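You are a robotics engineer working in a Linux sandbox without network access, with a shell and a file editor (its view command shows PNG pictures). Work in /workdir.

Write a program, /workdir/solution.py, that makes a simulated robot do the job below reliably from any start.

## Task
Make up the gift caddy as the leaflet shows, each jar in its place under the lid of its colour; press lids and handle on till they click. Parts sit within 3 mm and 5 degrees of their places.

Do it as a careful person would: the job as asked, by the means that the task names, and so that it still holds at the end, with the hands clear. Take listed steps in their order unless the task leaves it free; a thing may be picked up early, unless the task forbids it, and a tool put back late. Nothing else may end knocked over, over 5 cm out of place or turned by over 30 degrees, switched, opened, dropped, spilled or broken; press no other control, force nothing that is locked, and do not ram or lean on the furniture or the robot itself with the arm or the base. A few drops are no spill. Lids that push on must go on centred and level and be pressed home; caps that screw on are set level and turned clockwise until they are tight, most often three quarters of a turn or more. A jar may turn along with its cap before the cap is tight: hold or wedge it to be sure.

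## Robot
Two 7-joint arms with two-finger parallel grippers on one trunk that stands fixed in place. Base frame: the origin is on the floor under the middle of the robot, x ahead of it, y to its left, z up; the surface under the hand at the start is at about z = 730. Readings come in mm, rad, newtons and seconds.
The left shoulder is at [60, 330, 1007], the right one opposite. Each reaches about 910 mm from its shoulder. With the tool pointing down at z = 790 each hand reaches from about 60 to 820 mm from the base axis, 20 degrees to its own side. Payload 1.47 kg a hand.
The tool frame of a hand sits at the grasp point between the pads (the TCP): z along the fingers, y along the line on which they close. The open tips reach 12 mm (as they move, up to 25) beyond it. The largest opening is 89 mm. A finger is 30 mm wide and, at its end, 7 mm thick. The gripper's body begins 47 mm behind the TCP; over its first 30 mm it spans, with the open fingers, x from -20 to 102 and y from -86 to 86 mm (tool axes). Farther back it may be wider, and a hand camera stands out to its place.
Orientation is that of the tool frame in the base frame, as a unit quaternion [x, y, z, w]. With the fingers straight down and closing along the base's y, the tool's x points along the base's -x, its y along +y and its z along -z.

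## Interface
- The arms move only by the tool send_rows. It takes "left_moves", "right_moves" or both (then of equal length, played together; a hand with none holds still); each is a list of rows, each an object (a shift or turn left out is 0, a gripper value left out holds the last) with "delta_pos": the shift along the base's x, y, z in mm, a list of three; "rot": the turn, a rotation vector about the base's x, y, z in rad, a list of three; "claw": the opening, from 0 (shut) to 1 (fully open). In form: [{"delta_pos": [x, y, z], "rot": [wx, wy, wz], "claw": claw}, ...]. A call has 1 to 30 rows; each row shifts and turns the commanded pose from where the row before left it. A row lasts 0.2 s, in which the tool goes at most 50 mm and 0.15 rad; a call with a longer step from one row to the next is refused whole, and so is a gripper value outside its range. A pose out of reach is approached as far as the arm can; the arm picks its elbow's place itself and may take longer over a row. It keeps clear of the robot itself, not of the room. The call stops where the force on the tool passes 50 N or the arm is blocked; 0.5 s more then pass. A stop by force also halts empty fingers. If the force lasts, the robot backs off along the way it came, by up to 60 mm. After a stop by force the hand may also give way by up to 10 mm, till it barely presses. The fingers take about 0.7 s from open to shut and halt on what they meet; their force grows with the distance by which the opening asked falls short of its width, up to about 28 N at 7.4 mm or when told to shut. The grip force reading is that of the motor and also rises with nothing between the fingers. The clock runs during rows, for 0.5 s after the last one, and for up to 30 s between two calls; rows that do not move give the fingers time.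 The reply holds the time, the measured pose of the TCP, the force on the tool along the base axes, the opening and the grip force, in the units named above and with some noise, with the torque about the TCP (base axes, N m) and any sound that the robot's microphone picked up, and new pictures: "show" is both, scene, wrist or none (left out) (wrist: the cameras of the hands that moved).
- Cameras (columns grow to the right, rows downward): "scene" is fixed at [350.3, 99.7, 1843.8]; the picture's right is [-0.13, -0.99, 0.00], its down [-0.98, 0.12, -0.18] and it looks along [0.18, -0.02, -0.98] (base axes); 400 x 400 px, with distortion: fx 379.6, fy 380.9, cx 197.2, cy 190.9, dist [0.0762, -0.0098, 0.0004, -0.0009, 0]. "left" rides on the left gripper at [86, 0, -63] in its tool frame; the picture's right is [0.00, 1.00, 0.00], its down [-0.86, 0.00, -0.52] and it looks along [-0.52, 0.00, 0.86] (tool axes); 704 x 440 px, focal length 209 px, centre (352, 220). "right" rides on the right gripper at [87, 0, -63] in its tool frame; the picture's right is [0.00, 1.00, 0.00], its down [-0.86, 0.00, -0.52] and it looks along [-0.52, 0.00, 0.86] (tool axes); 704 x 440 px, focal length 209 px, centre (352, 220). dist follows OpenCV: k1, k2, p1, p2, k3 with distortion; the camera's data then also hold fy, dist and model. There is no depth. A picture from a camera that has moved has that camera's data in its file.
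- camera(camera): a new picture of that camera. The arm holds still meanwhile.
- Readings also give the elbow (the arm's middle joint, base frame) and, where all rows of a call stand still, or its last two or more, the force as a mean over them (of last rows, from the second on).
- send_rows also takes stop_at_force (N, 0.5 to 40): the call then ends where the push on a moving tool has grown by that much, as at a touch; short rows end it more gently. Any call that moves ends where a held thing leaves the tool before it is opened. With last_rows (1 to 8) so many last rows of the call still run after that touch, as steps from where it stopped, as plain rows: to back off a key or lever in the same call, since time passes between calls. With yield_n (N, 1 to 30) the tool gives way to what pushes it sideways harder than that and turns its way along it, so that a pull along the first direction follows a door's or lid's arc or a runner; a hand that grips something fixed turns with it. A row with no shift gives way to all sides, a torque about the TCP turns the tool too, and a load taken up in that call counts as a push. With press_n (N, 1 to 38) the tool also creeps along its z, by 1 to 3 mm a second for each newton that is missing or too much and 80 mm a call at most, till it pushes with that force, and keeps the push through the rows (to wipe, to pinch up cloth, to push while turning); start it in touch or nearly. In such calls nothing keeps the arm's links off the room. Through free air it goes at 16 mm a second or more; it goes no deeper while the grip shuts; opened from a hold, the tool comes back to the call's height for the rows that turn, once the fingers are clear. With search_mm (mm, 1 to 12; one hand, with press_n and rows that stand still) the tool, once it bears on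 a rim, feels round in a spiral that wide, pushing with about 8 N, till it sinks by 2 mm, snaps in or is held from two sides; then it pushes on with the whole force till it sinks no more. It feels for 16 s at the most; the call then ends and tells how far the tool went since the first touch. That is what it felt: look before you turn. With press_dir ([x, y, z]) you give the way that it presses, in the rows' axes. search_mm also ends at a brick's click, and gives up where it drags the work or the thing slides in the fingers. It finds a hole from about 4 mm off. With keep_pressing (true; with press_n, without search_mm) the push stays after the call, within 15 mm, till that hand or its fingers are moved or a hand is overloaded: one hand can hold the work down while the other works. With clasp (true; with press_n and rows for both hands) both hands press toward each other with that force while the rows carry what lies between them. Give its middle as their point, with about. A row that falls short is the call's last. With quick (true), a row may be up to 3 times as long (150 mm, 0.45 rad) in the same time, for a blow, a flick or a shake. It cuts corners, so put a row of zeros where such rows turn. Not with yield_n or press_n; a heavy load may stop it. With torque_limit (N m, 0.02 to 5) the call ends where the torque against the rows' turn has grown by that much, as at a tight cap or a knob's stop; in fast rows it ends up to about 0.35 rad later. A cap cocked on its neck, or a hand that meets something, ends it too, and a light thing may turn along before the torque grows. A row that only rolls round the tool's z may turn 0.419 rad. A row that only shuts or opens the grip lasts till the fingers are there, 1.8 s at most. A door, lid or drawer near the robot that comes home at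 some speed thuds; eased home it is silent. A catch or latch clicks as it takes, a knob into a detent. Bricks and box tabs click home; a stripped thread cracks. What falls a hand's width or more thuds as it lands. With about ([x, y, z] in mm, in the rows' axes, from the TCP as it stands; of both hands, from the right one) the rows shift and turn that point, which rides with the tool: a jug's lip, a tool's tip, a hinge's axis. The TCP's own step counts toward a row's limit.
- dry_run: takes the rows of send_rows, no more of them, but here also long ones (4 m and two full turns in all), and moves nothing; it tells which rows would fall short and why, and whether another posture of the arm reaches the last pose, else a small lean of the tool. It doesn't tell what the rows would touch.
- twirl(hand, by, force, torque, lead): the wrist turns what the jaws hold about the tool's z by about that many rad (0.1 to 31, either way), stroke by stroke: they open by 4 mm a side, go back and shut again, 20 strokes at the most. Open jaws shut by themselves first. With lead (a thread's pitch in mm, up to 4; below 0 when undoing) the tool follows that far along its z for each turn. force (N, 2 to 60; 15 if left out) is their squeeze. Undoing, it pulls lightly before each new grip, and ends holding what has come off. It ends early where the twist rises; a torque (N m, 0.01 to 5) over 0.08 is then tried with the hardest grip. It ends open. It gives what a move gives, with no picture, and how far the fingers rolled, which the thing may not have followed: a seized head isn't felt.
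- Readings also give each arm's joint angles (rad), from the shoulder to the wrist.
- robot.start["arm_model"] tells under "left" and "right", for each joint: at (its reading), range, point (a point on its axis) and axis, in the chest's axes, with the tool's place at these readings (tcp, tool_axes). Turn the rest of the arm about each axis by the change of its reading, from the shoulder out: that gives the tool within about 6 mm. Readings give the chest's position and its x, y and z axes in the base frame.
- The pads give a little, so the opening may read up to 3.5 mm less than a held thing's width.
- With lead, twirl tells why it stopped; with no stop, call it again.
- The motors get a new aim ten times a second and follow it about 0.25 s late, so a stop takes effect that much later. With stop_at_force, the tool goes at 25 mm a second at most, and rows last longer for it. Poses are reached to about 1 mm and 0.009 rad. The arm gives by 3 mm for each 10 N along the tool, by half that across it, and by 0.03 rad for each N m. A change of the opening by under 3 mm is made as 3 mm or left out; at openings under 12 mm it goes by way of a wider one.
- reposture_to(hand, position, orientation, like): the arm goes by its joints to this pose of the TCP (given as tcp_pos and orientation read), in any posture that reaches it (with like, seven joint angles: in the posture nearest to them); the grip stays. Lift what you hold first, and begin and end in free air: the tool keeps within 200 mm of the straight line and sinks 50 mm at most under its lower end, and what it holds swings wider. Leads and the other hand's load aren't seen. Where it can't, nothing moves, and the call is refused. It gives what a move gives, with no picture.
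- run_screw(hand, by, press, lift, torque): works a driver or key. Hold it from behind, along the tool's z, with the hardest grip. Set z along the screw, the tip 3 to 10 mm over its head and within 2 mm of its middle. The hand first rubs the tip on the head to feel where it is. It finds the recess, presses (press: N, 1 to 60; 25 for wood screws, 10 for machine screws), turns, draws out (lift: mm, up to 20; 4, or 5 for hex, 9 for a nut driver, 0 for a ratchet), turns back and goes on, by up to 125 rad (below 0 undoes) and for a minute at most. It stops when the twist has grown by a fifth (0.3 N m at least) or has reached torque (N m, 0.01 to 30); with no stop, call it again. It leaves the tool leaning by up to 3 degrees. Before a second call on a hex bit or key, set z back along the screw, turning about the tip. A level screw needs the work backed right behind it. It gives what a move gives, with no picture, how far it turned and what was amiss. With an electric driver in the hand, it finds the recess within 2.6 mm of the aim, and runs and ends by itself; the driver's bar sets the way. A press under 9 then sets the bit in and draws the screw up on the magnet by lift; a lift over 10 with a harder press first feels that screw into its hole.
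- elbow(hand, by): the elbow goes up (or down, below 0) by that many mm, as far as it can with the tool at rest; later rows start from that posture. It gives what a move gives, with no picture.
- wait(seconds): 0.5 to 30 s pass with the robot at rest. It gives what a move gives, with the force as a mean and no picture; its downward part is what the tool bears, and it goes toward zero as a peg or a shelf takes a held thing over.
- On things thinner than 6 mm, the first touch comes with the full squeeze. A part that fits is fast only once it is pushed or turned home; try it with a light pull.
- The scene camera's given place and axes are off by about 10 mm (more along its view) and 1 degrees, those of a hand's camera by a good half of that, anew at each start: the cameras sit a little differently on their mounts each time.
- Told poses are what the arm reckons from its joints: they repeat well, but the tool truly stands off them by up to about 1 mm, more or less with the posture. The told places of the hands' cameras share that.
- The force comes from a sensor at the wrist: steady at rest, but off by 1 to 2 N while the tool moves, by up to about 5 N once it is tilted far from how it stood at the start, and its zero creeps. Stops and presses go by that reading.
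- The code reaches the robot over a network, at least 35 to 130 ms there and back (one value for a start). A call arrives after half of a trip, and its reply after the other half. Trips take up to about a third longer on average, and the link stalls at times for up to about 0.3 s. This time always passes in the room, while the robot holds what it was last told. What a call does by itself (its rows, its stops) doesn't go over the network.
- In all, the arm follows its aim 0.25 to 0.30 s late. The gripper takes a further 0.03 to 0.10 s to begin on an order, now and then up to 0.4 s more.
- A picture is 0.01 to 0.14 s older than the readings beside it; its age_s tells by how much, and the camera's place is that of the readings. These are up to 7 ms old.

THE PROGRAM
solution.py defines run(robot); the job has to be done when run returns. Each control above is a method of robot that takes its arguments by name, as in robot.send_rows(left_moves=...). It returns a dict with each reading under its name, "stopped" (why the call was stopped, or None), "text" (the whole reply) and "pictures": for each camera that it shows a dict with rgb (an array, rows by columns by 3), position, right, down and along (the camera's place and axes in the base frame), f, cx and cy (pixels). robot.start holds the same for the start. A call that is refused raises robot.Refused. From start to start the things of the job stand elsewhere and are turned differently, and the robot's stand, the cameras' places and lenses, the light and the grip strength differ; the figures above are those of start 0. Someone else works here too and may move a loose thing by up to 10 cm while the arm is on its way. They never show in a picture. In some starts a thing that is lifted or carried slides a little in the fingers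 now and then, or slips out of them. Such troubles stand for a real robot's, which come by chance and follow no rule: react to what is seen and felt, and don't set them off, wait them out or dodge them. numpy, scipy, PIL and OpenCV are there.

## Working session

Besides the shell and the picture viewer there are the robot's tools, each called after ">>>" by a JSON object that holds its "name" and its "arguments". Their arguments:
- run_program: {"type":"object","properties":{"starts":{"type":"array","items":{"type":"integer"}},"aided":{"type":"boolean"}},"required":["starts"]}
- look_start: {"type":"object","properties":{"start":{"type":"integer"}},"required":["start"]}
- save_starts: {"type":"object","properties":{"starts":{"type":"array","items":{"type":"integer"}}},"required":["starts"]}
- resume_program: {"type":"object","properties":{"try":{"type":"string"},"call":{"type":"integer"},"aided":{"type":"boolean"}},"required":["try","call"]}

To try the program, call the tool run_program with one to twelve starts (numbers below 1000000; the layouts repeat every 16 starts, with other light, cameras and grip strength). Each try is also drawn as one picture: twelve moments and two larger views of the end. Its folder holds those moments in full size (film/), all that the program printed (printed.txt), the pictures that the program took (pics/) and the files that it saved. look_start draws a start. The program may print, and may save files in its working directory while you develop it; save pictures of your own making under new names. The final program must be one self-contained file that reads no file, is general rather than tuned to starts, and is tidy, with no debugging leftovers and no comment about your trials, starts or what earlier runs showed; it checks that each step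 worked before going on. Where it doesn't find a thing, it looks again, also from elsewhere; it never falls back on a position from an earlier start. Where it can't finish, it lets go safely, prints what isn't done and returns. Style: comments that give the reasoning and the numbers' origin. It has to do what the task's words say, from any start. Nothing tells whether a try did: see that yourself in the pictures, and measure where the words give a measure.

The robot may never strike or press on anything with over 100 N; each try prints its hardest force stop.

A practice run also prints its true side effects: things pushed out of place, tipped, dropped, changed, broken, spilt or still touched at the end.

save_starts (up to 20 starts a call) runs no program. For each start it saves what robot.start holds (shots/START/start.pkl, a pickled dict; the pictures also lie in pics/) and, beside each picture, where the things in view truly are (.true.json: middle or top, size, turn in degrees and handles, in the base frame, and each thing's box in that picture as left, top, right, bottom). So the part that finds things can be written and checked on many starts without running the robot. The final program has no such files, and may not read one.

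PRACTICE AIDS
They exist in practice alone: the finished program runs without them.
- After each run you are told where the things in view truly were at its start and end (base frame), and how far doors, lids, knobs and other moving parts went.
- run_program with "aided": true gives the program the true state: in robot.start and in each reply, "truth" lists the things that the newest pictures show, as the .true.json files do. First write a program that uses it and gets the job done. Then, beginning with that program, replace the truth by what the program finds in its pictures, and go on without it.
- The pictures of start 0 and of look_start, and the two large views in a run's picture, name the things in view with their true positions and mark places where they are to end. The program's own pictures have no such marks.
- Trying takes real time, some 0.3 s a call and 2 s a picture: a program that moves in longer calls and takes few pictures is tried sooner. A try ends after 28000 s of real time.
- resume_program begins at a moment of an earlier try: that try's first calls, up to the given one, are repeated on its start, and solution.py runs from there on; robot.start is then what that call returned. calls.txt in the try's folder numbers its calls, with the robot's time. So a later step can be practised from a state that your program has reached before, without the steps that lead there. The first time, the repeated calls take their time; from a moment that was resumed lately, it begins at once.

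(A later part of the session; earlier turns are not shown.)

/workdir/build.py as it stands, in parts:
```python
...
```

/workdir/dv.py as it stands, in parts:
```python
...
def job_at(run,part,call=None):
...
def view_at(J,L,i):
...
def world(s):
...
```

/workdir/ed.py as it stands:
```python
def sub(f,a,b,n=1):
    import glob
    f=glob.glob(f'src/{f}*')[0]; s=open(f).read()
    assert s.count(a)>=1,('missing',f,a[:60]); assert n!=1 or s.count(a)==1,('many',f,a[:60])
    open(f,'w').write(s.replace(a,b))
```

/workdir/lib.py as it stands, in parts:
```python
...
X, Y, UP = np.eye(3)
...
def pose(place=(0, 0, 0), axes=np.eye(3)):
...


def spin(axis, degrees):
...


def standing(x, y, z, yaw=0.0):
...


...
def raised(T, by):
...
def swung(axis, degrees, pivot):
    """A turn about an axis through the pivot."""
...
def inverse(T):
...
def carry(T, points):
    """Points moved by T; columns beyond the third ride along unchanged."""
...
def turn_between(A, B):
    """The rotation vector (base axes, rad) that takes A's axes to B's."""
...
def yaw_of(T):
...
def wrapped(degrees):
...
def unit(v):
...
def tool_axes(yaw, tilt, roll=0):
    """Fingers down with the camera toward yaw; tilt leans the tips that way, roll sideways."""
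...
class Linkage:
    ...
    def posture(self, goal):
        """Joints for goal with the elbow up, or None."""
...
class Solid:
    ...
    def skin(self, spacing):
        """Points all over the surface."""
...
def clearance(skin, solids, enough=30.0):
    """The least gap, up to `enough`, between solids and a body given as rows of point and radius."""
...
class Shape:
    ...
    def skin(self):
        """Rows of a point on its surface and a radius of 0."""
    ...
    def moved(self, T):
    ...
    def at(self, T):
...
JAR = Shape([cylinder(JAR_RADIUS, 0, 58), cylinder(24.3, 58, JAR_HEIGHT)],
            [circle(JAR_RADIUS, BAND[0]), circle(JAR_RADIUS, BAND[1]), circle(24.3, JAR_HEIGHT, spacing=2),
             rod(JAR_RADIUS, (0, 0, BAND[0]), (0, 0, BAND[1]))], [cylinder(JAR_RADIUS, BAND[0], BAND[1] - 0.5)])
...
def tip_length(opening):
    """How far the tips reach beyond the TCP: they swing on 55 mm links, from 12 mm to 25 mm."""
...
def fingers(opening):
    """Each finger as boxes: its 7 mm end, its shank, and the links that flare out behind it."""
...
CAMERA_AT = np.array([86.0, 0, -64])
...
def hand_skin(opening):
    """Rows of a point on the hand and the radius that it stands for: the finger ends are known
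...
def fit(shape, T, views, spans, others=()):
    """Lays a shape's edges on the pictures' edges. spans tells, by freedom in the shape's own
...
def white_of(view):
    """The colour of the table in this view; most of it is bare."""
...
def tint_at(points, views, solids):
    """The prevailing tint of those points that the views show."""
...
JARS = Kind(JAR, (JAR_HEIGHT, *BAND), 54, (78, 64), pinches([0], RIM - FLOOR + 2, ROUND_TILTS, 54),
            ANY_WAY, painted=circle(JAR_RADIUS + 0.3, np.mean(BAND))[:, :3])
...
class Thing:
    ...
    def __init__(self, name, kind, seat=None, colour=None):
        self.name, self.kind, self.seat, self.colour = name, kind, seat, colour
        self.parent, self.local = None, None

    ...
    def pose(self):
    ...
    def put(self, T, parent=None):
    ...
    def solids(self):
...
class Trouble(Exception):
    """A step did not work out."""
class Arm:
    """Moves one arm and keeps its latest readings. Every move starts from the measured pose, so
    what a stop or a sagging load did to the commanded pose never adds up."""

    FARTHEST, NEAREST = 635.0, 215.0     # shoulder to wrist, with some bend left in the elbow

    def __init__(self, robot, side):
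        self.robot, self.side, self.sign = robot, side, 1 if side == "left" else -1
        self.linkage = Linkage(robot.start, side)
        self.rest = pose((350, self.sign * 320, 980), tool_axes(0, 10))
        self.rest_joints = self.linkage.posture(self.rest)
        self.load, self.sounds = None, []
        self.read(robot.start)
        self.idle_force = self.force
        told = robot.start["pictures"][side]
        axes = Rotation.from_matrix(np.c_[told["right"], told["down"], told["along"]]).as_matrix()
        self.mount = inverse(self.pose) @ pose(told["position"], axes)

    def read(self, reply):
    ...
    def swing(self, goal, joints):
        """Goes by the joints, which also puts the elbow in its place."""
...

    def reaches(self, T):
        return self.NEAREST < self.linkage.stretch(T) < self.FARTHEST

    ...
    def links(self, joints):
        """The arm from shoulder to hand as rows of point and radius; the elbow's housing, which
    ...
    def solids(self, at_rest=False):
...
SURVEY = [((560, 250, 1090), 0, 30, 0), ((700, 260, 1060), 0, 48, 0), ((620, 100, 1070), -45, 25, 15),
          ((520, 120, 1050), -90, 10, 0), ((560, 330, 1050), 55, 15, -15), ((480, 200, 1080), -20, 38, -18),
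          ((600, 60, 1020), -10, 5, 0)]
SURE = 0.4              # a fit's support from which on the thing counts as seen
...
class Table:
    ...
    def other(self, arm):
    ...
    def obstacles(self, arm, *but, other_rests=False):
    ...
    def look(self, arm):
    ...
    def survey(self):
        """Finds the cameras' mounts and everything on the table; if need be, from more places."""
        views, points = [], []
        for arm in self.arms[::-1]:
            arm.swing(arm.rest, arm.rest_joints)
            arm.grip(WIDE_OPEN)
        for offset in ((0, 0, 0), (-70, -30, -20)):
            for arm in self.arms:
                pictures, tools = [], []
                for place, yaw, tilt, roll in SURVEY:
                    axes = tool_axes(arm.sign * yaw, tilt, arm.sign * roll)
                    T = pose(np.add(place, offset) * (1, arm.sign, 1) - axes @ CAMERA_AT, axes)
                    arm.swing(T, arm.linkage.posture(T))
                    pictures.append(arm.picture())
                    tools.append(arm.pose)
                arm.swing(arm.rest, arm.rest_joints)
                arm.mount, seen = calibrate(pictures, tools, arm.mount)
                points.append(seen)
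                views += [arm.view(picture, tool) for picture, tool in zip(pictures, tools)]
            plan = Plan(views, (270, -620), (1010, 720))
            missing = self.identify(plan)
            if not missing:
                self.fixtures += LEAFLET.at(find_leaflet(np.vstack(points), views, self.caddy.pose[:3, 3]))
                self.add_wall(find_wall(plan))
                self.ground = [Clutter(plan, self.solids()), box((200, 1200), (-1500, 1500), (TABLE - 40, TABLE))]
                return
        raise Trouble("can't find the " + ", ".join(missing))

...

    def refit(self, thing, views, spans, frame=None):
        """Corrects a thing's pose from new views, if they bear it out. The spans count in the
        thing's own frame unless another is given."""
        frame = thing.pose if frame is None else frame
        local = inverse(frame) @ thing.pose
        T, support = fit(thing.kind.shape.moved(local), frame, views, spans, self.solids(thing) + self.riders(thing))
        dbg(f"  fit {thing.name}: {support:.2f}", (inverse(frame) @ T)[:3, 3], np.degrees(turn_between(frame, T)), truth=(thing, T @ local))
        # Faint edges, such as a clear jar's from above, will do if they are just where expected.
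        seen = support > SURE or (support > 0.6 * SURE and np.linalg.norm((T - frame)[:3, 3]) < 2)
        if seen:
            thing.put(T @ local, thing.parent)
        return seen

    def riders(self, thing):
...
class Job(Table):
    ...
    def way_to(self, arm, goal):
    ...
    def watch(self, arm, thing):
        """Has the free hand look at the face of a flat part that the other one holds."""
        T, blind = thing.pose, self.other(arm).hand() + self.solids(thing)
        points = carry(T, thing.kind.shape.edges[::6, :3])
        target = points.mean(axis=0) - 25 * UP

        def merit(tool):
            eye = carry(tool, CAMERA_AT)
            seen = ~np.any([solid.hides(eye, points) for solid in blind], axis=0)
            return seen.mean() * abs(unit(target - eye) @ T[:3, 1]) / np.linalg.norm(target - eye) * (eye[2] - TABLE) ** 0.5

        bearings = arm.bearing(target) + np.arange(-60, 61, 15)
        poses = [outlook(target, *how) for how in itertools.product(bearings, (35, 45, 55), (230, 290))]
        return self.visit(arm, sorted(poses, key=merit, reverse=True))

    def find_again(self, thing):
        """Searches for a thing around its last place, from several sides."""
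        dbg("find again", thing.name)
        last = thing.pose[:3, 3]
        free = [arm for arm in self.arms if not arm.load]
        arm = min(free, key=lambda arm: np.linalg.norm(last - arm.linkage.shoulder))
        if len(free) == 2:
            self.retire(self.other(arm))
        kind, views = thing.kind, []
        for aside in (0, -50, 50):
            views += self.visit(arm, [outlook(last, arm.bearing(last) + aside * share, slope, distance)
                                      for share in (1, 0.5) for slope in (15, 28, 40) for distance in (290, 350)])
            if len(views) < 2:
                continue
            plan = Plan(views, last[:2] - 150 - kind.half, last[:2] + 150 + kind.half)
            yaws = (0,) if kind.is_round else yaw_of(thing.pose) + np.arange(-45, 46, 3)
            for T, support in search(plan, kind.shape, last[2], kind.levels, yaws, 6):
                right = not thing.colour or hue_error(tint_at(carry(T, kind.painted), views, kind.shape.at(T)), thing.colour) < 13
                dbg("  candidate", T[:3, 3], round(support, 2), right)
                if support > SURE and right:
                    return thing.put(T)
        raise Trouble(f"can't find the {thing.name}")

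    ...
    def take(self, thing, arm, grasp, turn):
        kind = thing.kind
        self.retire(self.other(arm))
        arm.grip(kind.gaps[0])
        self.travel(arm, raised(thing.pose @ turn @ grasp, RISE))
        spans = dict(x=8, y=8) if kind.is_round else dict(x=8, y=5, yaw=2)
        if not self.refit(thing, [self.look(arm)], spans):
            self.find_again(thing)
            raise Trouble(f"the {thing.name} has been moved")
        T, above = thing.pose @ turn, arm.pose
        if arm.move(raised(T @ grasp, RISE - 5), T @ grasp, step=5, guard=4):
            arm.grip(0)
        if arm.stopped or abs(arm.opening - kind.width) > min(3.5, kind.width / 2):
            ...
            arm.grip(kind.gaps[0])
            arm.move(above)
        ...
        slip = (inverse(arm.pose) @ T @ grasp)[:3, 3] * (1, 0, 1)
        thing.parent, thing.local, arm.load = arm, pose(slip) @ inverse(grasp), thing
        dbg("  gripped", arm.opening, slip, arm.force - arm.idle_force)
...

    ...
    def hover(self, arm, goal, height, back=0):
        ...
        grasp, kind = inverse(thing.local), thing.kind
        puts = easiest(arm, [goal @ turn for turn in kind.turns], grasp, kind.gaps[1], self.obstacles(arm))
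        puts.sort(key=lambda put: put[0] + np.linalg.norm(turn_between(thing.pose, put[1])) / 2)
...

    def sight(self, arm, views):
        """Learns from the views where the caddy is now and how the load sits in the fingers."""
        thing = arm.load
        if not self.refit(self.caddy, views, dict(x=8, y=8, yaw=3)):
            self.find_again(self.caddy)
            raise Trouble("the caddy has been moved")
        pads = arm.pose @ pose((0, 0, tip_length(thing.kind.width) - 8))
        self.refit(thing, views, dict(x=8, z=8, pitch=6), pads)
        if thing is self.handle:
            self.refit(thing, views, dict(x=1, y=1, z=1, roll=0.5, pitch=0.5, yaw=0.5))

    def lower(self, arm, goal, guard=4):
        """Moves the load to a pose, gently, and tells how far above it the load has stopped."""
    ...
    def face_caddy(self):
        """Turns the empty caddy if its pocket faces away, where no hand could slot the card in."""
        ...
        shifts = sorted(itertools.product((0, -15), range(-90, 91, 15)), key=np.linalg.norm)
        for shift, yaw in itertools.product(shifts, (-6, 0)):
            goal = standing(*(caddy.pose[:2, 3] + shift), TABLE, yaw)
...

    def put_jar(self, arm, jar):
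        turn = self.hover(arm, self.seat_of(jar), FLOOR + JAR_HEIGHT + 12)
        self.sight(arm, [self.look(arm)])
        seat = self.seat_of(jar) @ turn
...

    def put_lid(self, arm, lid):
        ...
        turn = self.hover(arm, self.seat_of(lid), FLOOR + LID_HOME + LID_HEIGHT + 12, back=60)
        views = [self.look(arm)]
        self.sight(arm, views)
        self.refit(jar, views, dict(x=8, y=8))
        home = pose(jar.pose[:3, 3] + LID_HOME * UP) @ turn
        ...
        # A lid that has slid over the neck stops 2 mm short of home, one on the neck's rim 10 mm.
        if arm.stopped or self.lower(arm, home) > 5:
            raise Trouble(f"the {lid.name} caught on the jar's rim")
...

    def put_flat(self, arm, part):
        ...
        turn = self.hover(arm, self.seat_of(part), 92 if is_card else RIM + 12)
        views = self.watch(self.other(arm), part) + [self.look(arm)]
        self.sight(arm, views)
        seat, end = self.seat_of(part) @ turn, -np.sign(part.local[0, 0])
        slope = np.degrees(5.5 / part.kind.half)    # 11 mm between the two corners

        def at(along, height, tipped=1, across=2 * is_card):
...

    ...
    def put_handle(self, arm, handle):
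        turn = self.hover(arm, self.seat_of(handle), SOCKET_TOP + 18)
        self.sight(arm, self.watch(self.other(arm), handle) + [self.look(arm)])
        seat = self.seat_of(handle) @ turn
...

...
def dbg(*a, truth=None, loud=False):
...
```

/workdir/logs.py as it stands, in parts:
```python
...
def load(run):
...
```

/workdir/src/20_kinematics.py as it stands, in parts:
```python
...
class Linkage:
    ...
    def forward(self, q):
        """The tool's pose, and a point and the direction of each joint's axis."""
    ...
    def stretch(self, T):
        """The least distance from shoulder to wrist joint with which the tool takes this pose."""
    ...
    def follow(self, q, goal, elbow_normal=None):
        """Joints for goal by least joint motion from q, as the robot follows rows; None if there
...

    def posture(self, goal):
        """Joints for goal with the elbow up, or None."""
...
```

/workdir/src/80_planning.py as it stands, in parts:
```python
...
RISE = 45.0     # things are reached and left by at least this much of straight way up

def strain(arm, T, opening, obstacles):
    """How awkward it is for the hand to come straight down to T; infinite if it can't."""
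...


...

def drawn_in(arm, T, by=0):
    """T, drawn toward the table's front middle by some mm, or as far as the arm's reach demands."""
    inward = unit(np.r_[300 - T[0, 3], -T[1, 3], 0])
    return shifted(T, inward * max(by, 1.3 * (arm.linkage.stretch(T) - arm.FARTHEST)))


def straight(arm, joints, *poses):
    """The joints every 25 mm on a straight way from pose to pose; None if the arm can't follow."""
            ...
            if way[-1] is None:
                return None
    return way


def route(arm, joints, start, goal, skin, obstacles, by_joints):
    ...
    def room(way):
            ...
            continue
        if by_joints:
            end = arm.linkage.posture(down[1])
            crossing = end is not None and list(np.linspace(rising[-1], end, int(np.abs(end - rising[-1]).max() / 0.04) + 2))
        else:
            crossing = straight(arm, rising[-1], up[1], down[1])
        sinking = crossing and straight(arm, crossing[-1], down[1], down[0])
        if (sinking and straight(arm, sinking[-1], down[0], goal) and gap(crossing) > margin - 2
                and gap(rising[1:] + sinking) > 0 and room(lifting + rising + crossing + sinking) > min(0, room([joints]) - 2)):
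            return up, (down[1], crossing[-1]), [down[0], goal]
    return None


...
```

```bash
cd /workdir && python - <<'E'
from dv import *
J,L=job_at('016_start6',2)
for i in (80,81,82,83): r=L[i][2]; print(i,r['t'],r['left_tcp_pos'],r['left_opening'],r['left_finger_force'],r['left_force'],r.get('heard'),[(t['centre'],t['tilt']) for t in r['truth'] if 'short' in t['name']])
print([np.round(x['delta_pos']) for x in L[82][1]['left_moves'][:6]])
for run,key in(('016_start4','yellow cr'),('016_start5','yellow cr')):
    L=logs.load(run); last=None
    for i,(n,kw,r) in enumerate(L):
        for t in r.get('truth') or []:
            if key in t['name'] and t['centre']!=last and i<125: print(run,i,n,r['t'],t['centre'],r['left_tcp_pos']); last=t['centre']
L=logs.load('016_start4')
for i in (0,1,2,3): r=L[i][2]; print(i,r['left_tcp_pos'],r['left_elbow'],r['left_joint angles'],L[i][1].get('like'))
J,L=job_at('016_start4',4,116); a=J.arms[0]; print(a.pose[:3,3],np.round(a.joints,2),clearance(a.links(a.joints),J.obstacles(a)),clearance(a.links(a.rest_joints),J.obstacles(a)),clearance(carry(a.pose,a.skin()),J.obstacles(a)),a.linkage.leftmost)
E
grep -h 'lowered\|: [lr].* cost' runs/016_start[01578]/dbg.txt | awk '/cost/{n=$4;t=$9} /lowered/{if(n=="lid:"||n=="jar:")print n,t,$0}' | sed 's/\[/ /g;s/\]/ /g' | awk '{a[$1" "$2]=a[$1" "$2]" "$8} END{for(k in a)print k,a[k]}' | sort -k1,1 -k2,2n
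grep -h -A12 ' handle: [lr]' runs/016_start[1578]/dbg.txt | grep 'cost\|lowered'; grep -h -B1 'heard' runs/016_start[1578]/dbg.txt | grep press | sed 's/\[/ /g;s/\]/ /g' | awk '{printf "%s ",$6}'
```

```text
80 166.6 [510.0, 107.9, 782.3] 4.0 25.8 [0.0, -0.4, 0.2] None [([510.0, 80.0, 754.0], 0), ([746.0, 105.0, 756.0], 0)]
81 168.0 [510.3, 107.4, 797.3] 4.0 25.6 [0.1, -0.4, 0.0] None [([510.0, 80.0, 769.0], 0), ([746.0, 105.0, 756.0], 0)]
82 169.6 [532.7, 100.8, 847.0] 0.0 22.6 [0.1, -0.6, 0.0] None [([510.0, 83.0, 754.0], 0), ([746.0, 105.0, 756.0], 0)]
83 171.0 [532.8, 101.0, 846.9] 27.9 0.0 [-0.1, -0.4, 0.2] None [([510.0, 83.0, 754.0], 0), ([746.0, 105.0, 756.0], 0)]
[array([ 0.,  0., 22.]), array([ 0.,  0., 22.]), array([0., 0., 5.]), array([14., -5.,  0.]), array([14., -5.,  0.]), array([14., -5.,  0.])]
016_start4 0 start 0.0 [650.0, 224.0, 765.0] [467.2, 258.6, 990.9]
016_start4 109 reposture_to 237.4 [591.0, 235.0, 765.0] [349.7, 319.9, 980.3]
016_start4 110 send_rows 238.5 [574.0, 239.0, 765.0] [349.8, 319.8, 980.3]
016_start5 0 start 0.0 [725.0, 421.0, 765.0] [378.5, 266.6, 1070.6]
016_start5 119 send_rows 254.7 [687.0, 392.0, 765.0] [722.2, 421.3, 842.0]
016_start5 120 send_rows 255.7 [670.0, 378.0, 765.0] [722.1, 421.2, 842.0]
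0 [467.2, 258.6, 990.9] [59.0, 362.8, 1303.0] [0.7, -0.23, -0.487, 2.185, -0.117, 1.164, -2.871] None
1 [467.2, 258.6, 991.0] [59.0, 362.8, 1303.0] [0.702, -0.23, -0.487, 2.185, -0.117, 1.164, -2.871] [np.float64(0.04062843147965488), np.float64(-0.8122945665492369), np.float64(-0.0008943845012908875), np.float64(2.7106800654979093), np.float64(-0.008644432316785428), np.float64(1.068822655720443), np.float64(0.04314106545330914)]
2 [434.7, 267.6, 995.5] [13.0, 362.8, 1299.0] [0.4, -0.363, -0.237, 2.32, -0.026, 1.134, -2.201] [np.float64(-0.1460109141662444), np.float64(-0.8233198647060472), np.float64(0.15540235076498846), np.float64(2.7089882225016506), np.float64(0.13512171085994149), np.float64(1.0778995762897294), np.float64(-0.08348574222770351)]
3 [517.8, 250.2, 991.4] [-4.0, 158.1, 1242.0] [-0.96, -0.733, 1.075, 2.449, 0.916, 0.703, -0.449] [np.float64(-0.9276662343852085), np.float64(-0.6985571146152804), np.float64(1.0535448364788231), np.float64(2.455795446522282), np.float64(0.8805124123955432), np.float64(0.6756706208491978), np.float64(-0.4285057915025693)]
[584.8 335.6 917.4] [ 1.1  0.6 -1.4  2.   1.1  1.2 -1.9] 30.0 30.0 30.0 326.0
jar: 0  1.3 0.8 0.3 0.6 0.1
jar: 8  0.2 0.2 0.3 0.1 0.6 0.1 0.8 -0.6
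jar: 15  1.1 0.3 -0.5
jar: 22  0.5 0.8 0.8 0.3 1.1 -0.4
jar: 30  -0.1 1.9 0.9 0.8
jar: 38  4.3 4.1 3.4 2.9
jar: 46  0.8 1.5
lid: 0  3. 2.5 -1.6
lid: 8  3.6 3. -1.2 2.3 -1.1
lid: 15  3.5 -0.7 2.7 -0.1 2.4 -1.5 3. -0.3 3.4 -1.6
lid: 22  2.1 3.5 4.6 2.1 -1.4 1.9 -1.9
lid: 30  5.1 5.5 5.2 5.2 5.2 1.7 6.6 6.6 6.1 1.4 2.7 1.4 1.9 3.2 0.1 -2.2
lid: 38  2.7 0.5 -1.3
lid: 46  3.1 0.8
301   579 handle: right cost 13.6 tilt 55 x -42 yaw 0 -> 80
317   615   lowered [ 0.2  0.5  2.3] [-1.4 -0.8  3.3] False
351   679 handle: right cost 15.6 tilt 55 x -42 yaw -0 -> 90
367   714   lowered [ 0.1  0.2  2.3] [ 0.1  0.1  1.2] True
305   595 handle: right cost 11.8 tilt 30 x -32 yaw 0 -> 84
321   630   lowered [ 0.8  0.2  2. ] [-0.8  0.   0.9] True
310   572 handle: right cost 16.9 tilt 55 x -42 yaw 0 -> 88
326   606   lowered [ 0.4 -0.   1. ] [ 1.4 -0.4  2.5] False
20.7 19.4 13.7 11.3 14.1 11.4 16.8 17. 16.2 15.3 12.1 17.3 18.8 8.3 16.5 19.8 10.3 13.7 19. 20.5 10.6 20.4 15.8 14.4 19.7 10.7 15. 10. 
```

```bash
cd /workdir && python - <<'E'
from dv import *
# wall extent on first move and survey, for candidates
def ext(a,q): P=a.links(q); return (P[:,1]+P[:,3]).max()
def path(a,q0,q1): return max(ext(a,q) for q in np.linspace(q0,q1,30))
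for s in range(15):
    J=world(s); a=J.arms[0]; a.read(a.robot.start); q0=a.joints; wall=a.linkage.leftmost+170; a.linkage.leftmost=325
    out=[]
    for lim in (325,280,230):
        a.linkage.leftmost=lim; out.append(round(path(a,q0,a.linkage.posture(a.rest))))
    print(s,round(wall),a.pose[:3,3],round(ext(a,q0)),out,np.round(q0,1))
a.linkage.leftmost=325; Q=[a.linkage.posture(a.rest)]
for place,yaw,tilt,roll in SURVEY:
    axes=tool_axes(yaw,tilt,roll); Q.append(a.linkage.posture(pose(place-axes@CAMERA_AT,axes)))
Q.append(Q[0]); print([round(path(a,x,y)) for x,y in zip(Q,Q[1:])]); print(np.round(Q,1)[:,:3].tolist())
L=logs.load('016_start2'); print([(L[i][0],L[i][2]['left_tcp_pos'],L[i][2]['left_joint angles'][6],L[i][2]['left_force']) for i in (38,39)])
E
grep -h 'fit.*\(lid\|jar\|divider\|card\|handle\): ' runs/016_start[015678]/dbg.txt | sed 's/\[/ [ /g;s/\]/ ] /g' | python -c "
import sys,re
for l in sys.stdin:
    v=[list(map(float,x.split())) for x in re.findall(r'\[([^\]]*)\]',l)]
    if abs(v[0][2])>0 and (max(map(abs,v[0]))>3 or max(map(abs,v[1]))>2.5): print(' '.join(l.split()))"
```

```text
0 548 [ 461.9  204.  1061.7] 525 [549, 546, 545] [ 1.2 -0.3 -0.8  2.  -0.2  1.4 -2.7]
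1 546 [ 407.9  218.7 1066.2] 547 [549, 548, 548] [ 0.9 -0.4 -0.5  2.1 -0.2  1.4 -2.6]
2 496 [ 417.   200.5 1044.7] 497 [500, 498, 497] [ 0.4 -0.3 -0.1  2.2 -0.   1.3 -2.8]
3 546 [ 463.4  295.1 1015.7] 543 [549, 548, 547] [ 0.9 -0.3 -0.7  2.2 -0.2  1.3 -2.8]
4 496 [467.2 258.6 990.9] 507 [519, 516, 515] [ 0.7 -0.2 -0.5  2.2 -0.1  1.2 -2.9]
5 548 [ 378.5  266.6 1070.6] 555 [555, 555, 555] [ 0.7 -0.6 -0.3  2.2 -0.2  1.5 -2.8]
6 548 [ 373.6  273.3 1079.6] 543 [543, 543, 543] [ 0.5 -0.6 -0.3  2.2 -0.1  1.5 -2.8]
7 546 [434.1 310.9 994.4] 549 [549, 549, 549] [ 0.7 -0.4 -0.6  2.3 -0.2  1.2 -2.9]
8 546 [ 376.9  269.4 1071.5] 540 [540, 540, 540] [ 0.5 -0.6 -0.3  2.2 -0.1  1.4 -2.8]
9 646 [ 553.5  356.2 1041. ] 600 [621, 622, 623] [ 1.8 -0.6 -1.5  1.7 -0.6  1.5 -2.8]
10 548 [458.7 272.4 987.9] 542 [551, 549, 548] [ 1.  -0.3 -0.8  2.2 -0.2  1.2 -2.8]
11 596 [ 424.5  322.1 1048.4] 576 [576, 576, 576] [ 0.9 -0.5 -0.7  2.2 -0.3  1.4 -2.8]
12 548 [ 412.9  209.4 1052.8] 519 [523, 521, 520] [ 0.7 -0.4 -0.3  2.2 -0.1  1.4 -2.7]
13 596 [ 374.4  272.5 1084.1] 606 [606, 606, 606] [ 1.  -0.7 -0.6  2.2 -0.3  1.6 -2.6]
14 546 [ 412.3  210.1 1084. ] 542 [547, 546, 545] [ 0.9 -0.4 -0.5  2.1 -0.2  1.5 -2.6]
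[442, 477, 457, 464, 466, 441, 467, 481]
[[-0.1, -0.8, 0.2], [-0.9, -0.7, 1.1], [0.3, 0.3, -0.3], [0.5, 0.0, -0.2], [0.2, 0.0, 0.0], [-1.2, -0.6, 1.2], [-0.1, -0.6, 0.3], [0.5, 0.1, -0.0], [-0.1, -0.8, 0.2]]
[('send_rows', [667.1, -33.0, 773.4], 0.33, [-0.4, 0.4, 0.8]), ('send_rows', [667.3, -34.1, 788.4], 0.326, [-0.1, -0.5, -3.0])]
292 556 fit card: 0.67 [ -0.2 -0. 3.1 ] [ -1.1 0.2 -0. ] ERR [ 0.2 0.2 -0.8 ]
101 217 fit red jar: 0.55 [ 2.1 0. -1.8 ] [ 1.7 6.4 0. ] ERR [ -2.8 0.5 2.4 ]
194 400 fit orange jar: 0.44 [ -0.4 0. 3.1 ] [ -0.3 -0.3 -0. ] ERR [ 0.5 0.1 0.1 ]
342 657 fit card: 0.50 [ 0.6 0. 3.8 ] [ -0.4 -0. -0. ] ERR [ 0.4 -0.2 -1.5 ]
101 223 fit red jar: 0.55 [ 1.6 0. -1.5 ] [ -2.6 -1.5 0. ] ERR [ 0.7 -1.9 1.8 ]
296 573 fit card: 0.60 [ 0.4 -0. 3.7 ] [ -1.2 0.1 -0. ] ERR [ 0.3 -0.4 -1.5 ]
101 208 fit red jar: 0.78 [ 0.1 0. -0.4 ] [ 0.7 2.6 0. ] ERR [ -1.2 -0.6 0.7 ]
```

```bash
cd /workdir && python - <<'E'
from ed import sub
s=open('src/20_kinematics.py').read()
s=s[:s.index('    def posture(self, goal):')]+'''    def postures(self, goal):
        """Joints for goal with the elbow up, and then with it leaning more and more to the right,
        away from the wall along the table's left side."""
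        out = goal[:3, 3] - self.wrist_back * goal[:3, 2] - self.shoulder
        bearing = np.degrees(np.arctan2(out[1], out[0]))
        roll = wrapped(np.degrees(np.arctan2(goal[0, 1], -goal[1, 1])) - bearing)
        sense = np.sign(self.axes[0, 2])
        guess = np.array([sense * np.radians(bearing), 0.4, 0, 1.8, 0, 1.0, -sense * np.radians(roll)])
        for lean in (0, 8, 16, 26, 38):
            q = self.follow(guess, goal, spin(unit(out), lean) @ unit(np.cross(UP, out)))
            # If it leans, it leans well over: from a nearly upright upper arm it would swing wildly.
            if q is not None and self.forward(q)[1][3, 1] < self.leftmost and (lean == 0 or abs(q[1]) > 0.55):
                if abs(q[2]) > np.pi / 2:
                    # Half a turn of joints 1 and 3 with joint 2 mirrored is the same posture, off the limits.
                    q[:3] = q[0] - np.pi * np.sign(q[0]), -q[1], q[2] - np.pi * np.sign(q[2])
                yield q

    def leaned(self, q, degrees):
        """The tool's pose and the joints after the whole arm has rolled to the right about its shoulder."""
        T, points, _ = self.forward(q)
        roll = swung(X, degrees, self.shoulder)
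        normal = unit(np.cross(points[3] - self.shoulder, points[5] - self.shoulder))
        return roll @ T, self.follow(q, roll @ T, roll[:3, :3] @ normal)
'''
open('src/20_kinematics.py','w').write(s)
sub('70','self.rest_joints = self.linkage.posture(self.rest)','self.rest_joints = next(self.linkage.postures(self.rest))')
sub('70','''    def reaches(self, T):
        return self.NEAREST < self.linkage.stretch(T) < self.FARTHEST''','''    def reaches(self, T, spare=0):
        return self.NEAREST + spare < self.linkage.stretch(T) < self.FARTHEST - spare''')
sub('70','FARTHEST, NEAREST = 635.0, 215.0','FARTHEST, NEAREST = 637.0, 215.0')
sub('75','arm.swing(T, arm.linkage.posture(T))','arm.swing(T, next(arm.linkage.postures(T)))')
sub('75','''        for arm in self.arms[::-1]:
''','''        # The left elbow may begin right next to the wall; that way it only draws away from it.
        left = self.arms[0]
        T, joints = left.linkage.leaned(left.joints, 12)
        if joints is not None:
            left.swing(T, joints)
        for arm in self.arms[::-1]:
''')
s=open('src/80_planning.py').read()
a=s.index('def strain'); b=s.index('def drawn_in')
s=s[:a]+'''def strain(arm, T, opening, obstacles, spare):
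    """How awkward it is for the hand to come straight down to T; infinite if it can't, with some
    mm and degrees to spare."""
    twist = abs(wrapped(yaw_of(T) - arm.bearing(T[:3, 3])))
    lean = np.degrees(np.arccos(min(1, -T[2, 2])))
    # The last joint turns by 172 degrees either way; a leaning hand's camera meets the arm sooner.
    if twist + spare > (168 if lean < 10 else 133) or not (arm.reaches(T, spare) and arm.reaches(raised(T, RISE), spare)):
        return np.inf
    gap = 12.0
    for height in (0, 15, RISE):
        gap = clearance(carry(raised(T, height), hand_skin(opening)), obstacles, gap)
        if gap < 0.1 + spare / 3:
            return np.inf
    return 14 / gap + twist / 45 + lean / 12 + max(0, arm.linkage.stretch(raised(T, RISE)) - 590) / 10


def easiest(arm, poses, grasp, opening, obstacles, spare=3):
    """Those of a thing's poses at which the hand can hold it by this grasp, with their strain."""
    rated = [(strain(arm, T @ grasp, opening, obstacles, spare), T) for T in poses]
    return sorted((pair for pair in rated if pair[0] < np.inf), key=lambda pair: pair[0])


'''+s[b:]
a=s.index('        if by_joints:\n            end'); b=s.index('    return None\n\n\ndef outlook')
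s=s[:a]+'''        if by_joints:
            crossings = (list(np.linspace(rising[-1], end, int(np.abs(end - rising[-1]).max() / 0.04) + 2))
                         for end in arm.linkage.postures(down[1]))
        else:
            crossings = [straight(arm, rising[-1], up[1], down[1])]
        for crossing in crossings:
            sinking = crossing and gap(crossing) > margin - 2 and straight(arm, crossing[-1], down[1], down[0])
            if (sinking and straight(arm, sinking[-1], down[0], goal) and gap(rising[1:] + sinking) > 0
                    and room(lifting + rising + crossing + sinking) > min(0, room([joints]) - 2)):
                return up, (down[1], crossing[-1]), [down[0], goal]
'''+s[b:]
s=s.replace('crossings = ','choices = ').replace('for crossing in crossings','for crossing in choices')
s=s.replace("1.3 * (arm.linkage.stretch(T) - arm.FARTHEST)","1.3 * (arm.linkage.stretch(T) + 2 - arm.FARTHEST)")
open('src/80_planning.py','w').write(s)
sub('90','grasp, kind.gaps[1], self.obstacles(arm))','grasp, kind.gaps[1], self.obstacles(arm), spare=0)')
sub('90','(-6, 0)):','(-16, -8, 0)):')
# in-hand: keep what the grasp told unless the picture shows a slide
sub('90','''    def sight(self, arm, views):
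        """Learns from the views where the caddy is now and how the load sits in the fingers."""
        thing = arm.load
        if not self.refit(self.caddy, views, dict(x=8, y=8, yaw=3)):
            self.find_again(self.caddy)
            raise Trouble("the caddy has been moved")
        pads = arm.pose @ pose((0, 0, tip_length(thing.kind.width) - 8))
        self.refit(thing, views, dict(x=8, z=8, pitch=6), pads)
        if thing is self.handle:
            self.refit(thing, views, dict(x=1, y=1, z=1, roll=0.5, pitch=0.5, yaw=0.5))
''','''    def sight(self, arm):
        """Looks where the caddy is now and how the load sits in the fingers. Gives the views."""
        thing, views = arm.load, [self.look(arm)]
        pads = arm.pose @ pose((0, 0, tip_length(thing.kind.width) - 8))
        slides = dict(x=10, z=10, pitch=8)
        # The hand's own camera tells depth to only 3 mm, which is worse than the grasp is known.
        # For a jar or lid it serves to notice a slide; then the other hand comes to measure it.
        T, support = self.fitted(thing, views, slides, pads)
        ray = unit(pads[:3, 3] - views[0].eye)
        shift = carry(T @ inverse(thing.pose), pads[:3, 3]) - pads[:3, 3]
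        dbg("  in hand", round(support, 2), round(shift @ ray, 1), round(np.linalg.norm(np.cross(shift, ray)), 1),
            round(np.degrees(np.linalg.norm(turn_between(T, thing.pose))), 1), truth=(thing, thing.pose))
        steady = (support > SURE and abs(shift @ ray) < 3.5 and np.linalg.norm(np.cross(shift, ray)) < 1.5
                  and np.linalg.norm(turn_between(T, thing.pose)) < 0.05)
        if thing.doubted or not (steady and thing.kind.is_round):
            views += self.watch(self.other(arm), thing)
            self.refit(thing, views, slides, pads)
        if thing is self.handle:
            self.refit(thing, views, dict(x=1, y=1, z=1, roll=0.5, pitch=0.5, yaw=0.5))
        if not self.refit(self.caddy, views, dict(x=8, y=8, yaw=3)):
            self.find_again(self.caddy)
            raise Trouble("the caddy has been moved")
        thing.doubted = True        # until it is gripped anew: a second try follows a mishap
        return views
''')
sub('90','self.sight(arm, [self.look(arm)])','self.sight(arm)')
sub('90','''        views = [self.look(arm)]
        self.sight(arm, views)
        self.refit(jar, views, dict(x=8, y=8))''','''        self.refit(jar, self.sight(arm), dict(x=8, y=8))''')
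sub('90','''        views = self.watch(self.other(arm), part) + [self.look(arm)]
        self.sight(arm, views)
''','''        self.sight(arm)
''')
sub('90','self.sight(arm, self.watch(self.other(arm), handle) + [self.look(arm)])','self.sight(arm)')
sub('90','self.lower(arm, home) > 5','self.lower(arm, home) > 6.5')
sub('90','thing.parent, thing.local, arm.load = arm, pose(slip) @ inverse(grasp), thing','thing.parent, thing.local, thing.doubted, arm.load = arm, pose(slip) @ inverse(grasp), False, thing')
sub('90','''        """Has the free hand look at the face of a flat part that the other one holds."""''','''        """Has the free hand look at what the other one holds, from beside its fingers."""''')
sub('90','''abs(unit(target - eye) @ T[:3, 1]) /''','''(0.3 + abs(unit(target - eye) @ thing.parent.pose[:3, 1])) /''')
sub('65','self.parent, self.local = None, None','self.parent, self.local, self.doubted = None, None, False')
sub('75','''    def refit(self, thing, views, spans, frame=None):
        """Corrects a thing's pose from new views, if they bear it out. The spans count in the
        thing's own frame unless another is given."""
        frame = thing.pose if frame is None else frame
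        local = inverse(frame) @ thing.pose
        T, support = fit(thing.kind.shape.moved(local), frame, views, spans, self.solids(thing) + self.riders(thing))
        dbg(f"  fit {thing.name}: {support:.2f}", (inverse(frame) @ T)[:3, 3], np.degrees(turn_between(frame, T)), truth=(thing, T @ local))
        # Faint edges, such as a clear jar's from above, will do if they are just where expected.
        seen = support > SURE or (support > 0.6 * SURE and np.linalg.norm((T - frame)[:3, 3]) < 2)
        if seen:
            thing.put(T @ local, thing.parent)
        return seen
''','''    def fitted(self, thing, views, spans, frame=None):
        """A thing's pose as new views show it, and its support. The spans count in the thing's own
        frame unless another is given."""
        frame = thing.pose if frame is None else frame
        local = inverse(frame) @ thing.pose
        T, support = fit(thing.kind.shape.moved(local), frame, views, spans, self.solids(thing) + self.riders(thing))
        return T @ local, support

    def refit(self, thing, views, spans, frame=None):
        """Corrects a thing's pose from new views, and tells whether they bear it out."""
        T, support = self.fitted(thing, views, spans, frame)
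        dbg(f"  fit {thing.name}: {support:.2f}", (T - thing.pose)[:3, 3], np.degrees(turn_between(thing.pose, T)), truth=(thing, T))
        # Faint edges, such as a clear jar's from above, will do if they are just where expected.
        seen = support > SURE or (support > 0.6 * SURE and np.linalg.norm((T - thing.pose)[:3, 3]) < 2)
        if seen:
            thing.put(T, thing.parent)
        return seen
''')
sub('90',"thing.colour) < 13","thing.colour) < 20")
E
sed -i 's/a.linkage.posture(a.rest)/a.rest_joints/' t_plan.py; python build.py dev && python - <<'E'
from dv import *
def ext(a,q): P=a.links(q); return (P[:,1]+P[:,3]).max()
def path(a,q0,q1): return max(ext(a,q) for q in np.linspace(q0,q1,30))
out=[]
for s in range(15):
    J=world(s); a=J.arms[0]; a.read(a.robot.start); q0=a.joints; a.linkage.leftmost=325
    T,q=a.linkage.leaned(q0,12); out.append((s,round(path(a,q0,q)-ext(a,q0)),round(path(a,q,a.rest_joints)-J.fixtures[-1].T[1,3]+J.fixtures[-1].half[1])) if q is not None else (s,None))
print(out)
J=world(2); J.take=lambda *a: None; J.set_down=lambda a,g: None; J.face_caddy()
J,L=job_at('016_start4',4,116); a=J.arms[0]; print(bool(J.way_to(a,a.rest)))
J,L=job_at('016_start5',4); V=[view_at(J,L,i) for i in range(121,142) if L[i][2].get('pictures')]; T=standing(669.5,378.3,730)
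print([(round(np.degrees(np.angle(t))),round(abs(t),2)) for v in V for t in [tint_at(carry(T,JARS.painted),[v],JAR.at(T))]],[white_of(v) for v in V[:3]])
E
```

```text
[(0, 0, -61), (1, 0, -52), (2, 0, -54), (3, 0, -57), (4, 0, -51), (5, 0, -50), (6, 0, -63), (7, 0, -56), (8, 0, -64), (9, 0, -49), (10, 0, -57), (11, 0, -75), (12, 0, -86), (13, 0, -42), (14, 0, -53)]Traceback (most recent call last):
  File "<stdin>", line 9, in <module>
  File "/workdir/lib.py", line 1489, in face_caddy
    raise Trouble("no hand can turn the caddy")
lib.Trouble: no hand can turn the caddy
```

```bash
cd /workdir && ls && wc -l src/*
```

```text
ba.py
build.py
cal.pkl
cal0.pkl
common.py
dev_log.py
dv.py
ed.py
exp.py
kin.py
lib.py
logs.py
mkworlds.py
old
ortho.py
pics
runs
shots
show.py
solution.py
src
start0
survey_tmp.py
sv.py
t_bias.py
t_cal.py
t_col.py
t_fing.py
t_plan.py
t_search.py
t_shape.py
t_shape2.py
t_show.py
t_tmp.py
tmp
tr.py
v
   84 src/10_geometry.py
   81 src/20_kinematics.py
  127 src/30_solids.py
   85 src/35_kit.py
   55 src/40_hand.py
  143 src/50_vision.py
   71 src/55_calibration.py
   64 src/60_search.py
  101 src/62_reading.py
   62 src/65_things.py
  123 src/70_arm.py
  152 src/75_table.py
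   86 src/80_planning.py
  360 src/90_job.py
 1594 total
```

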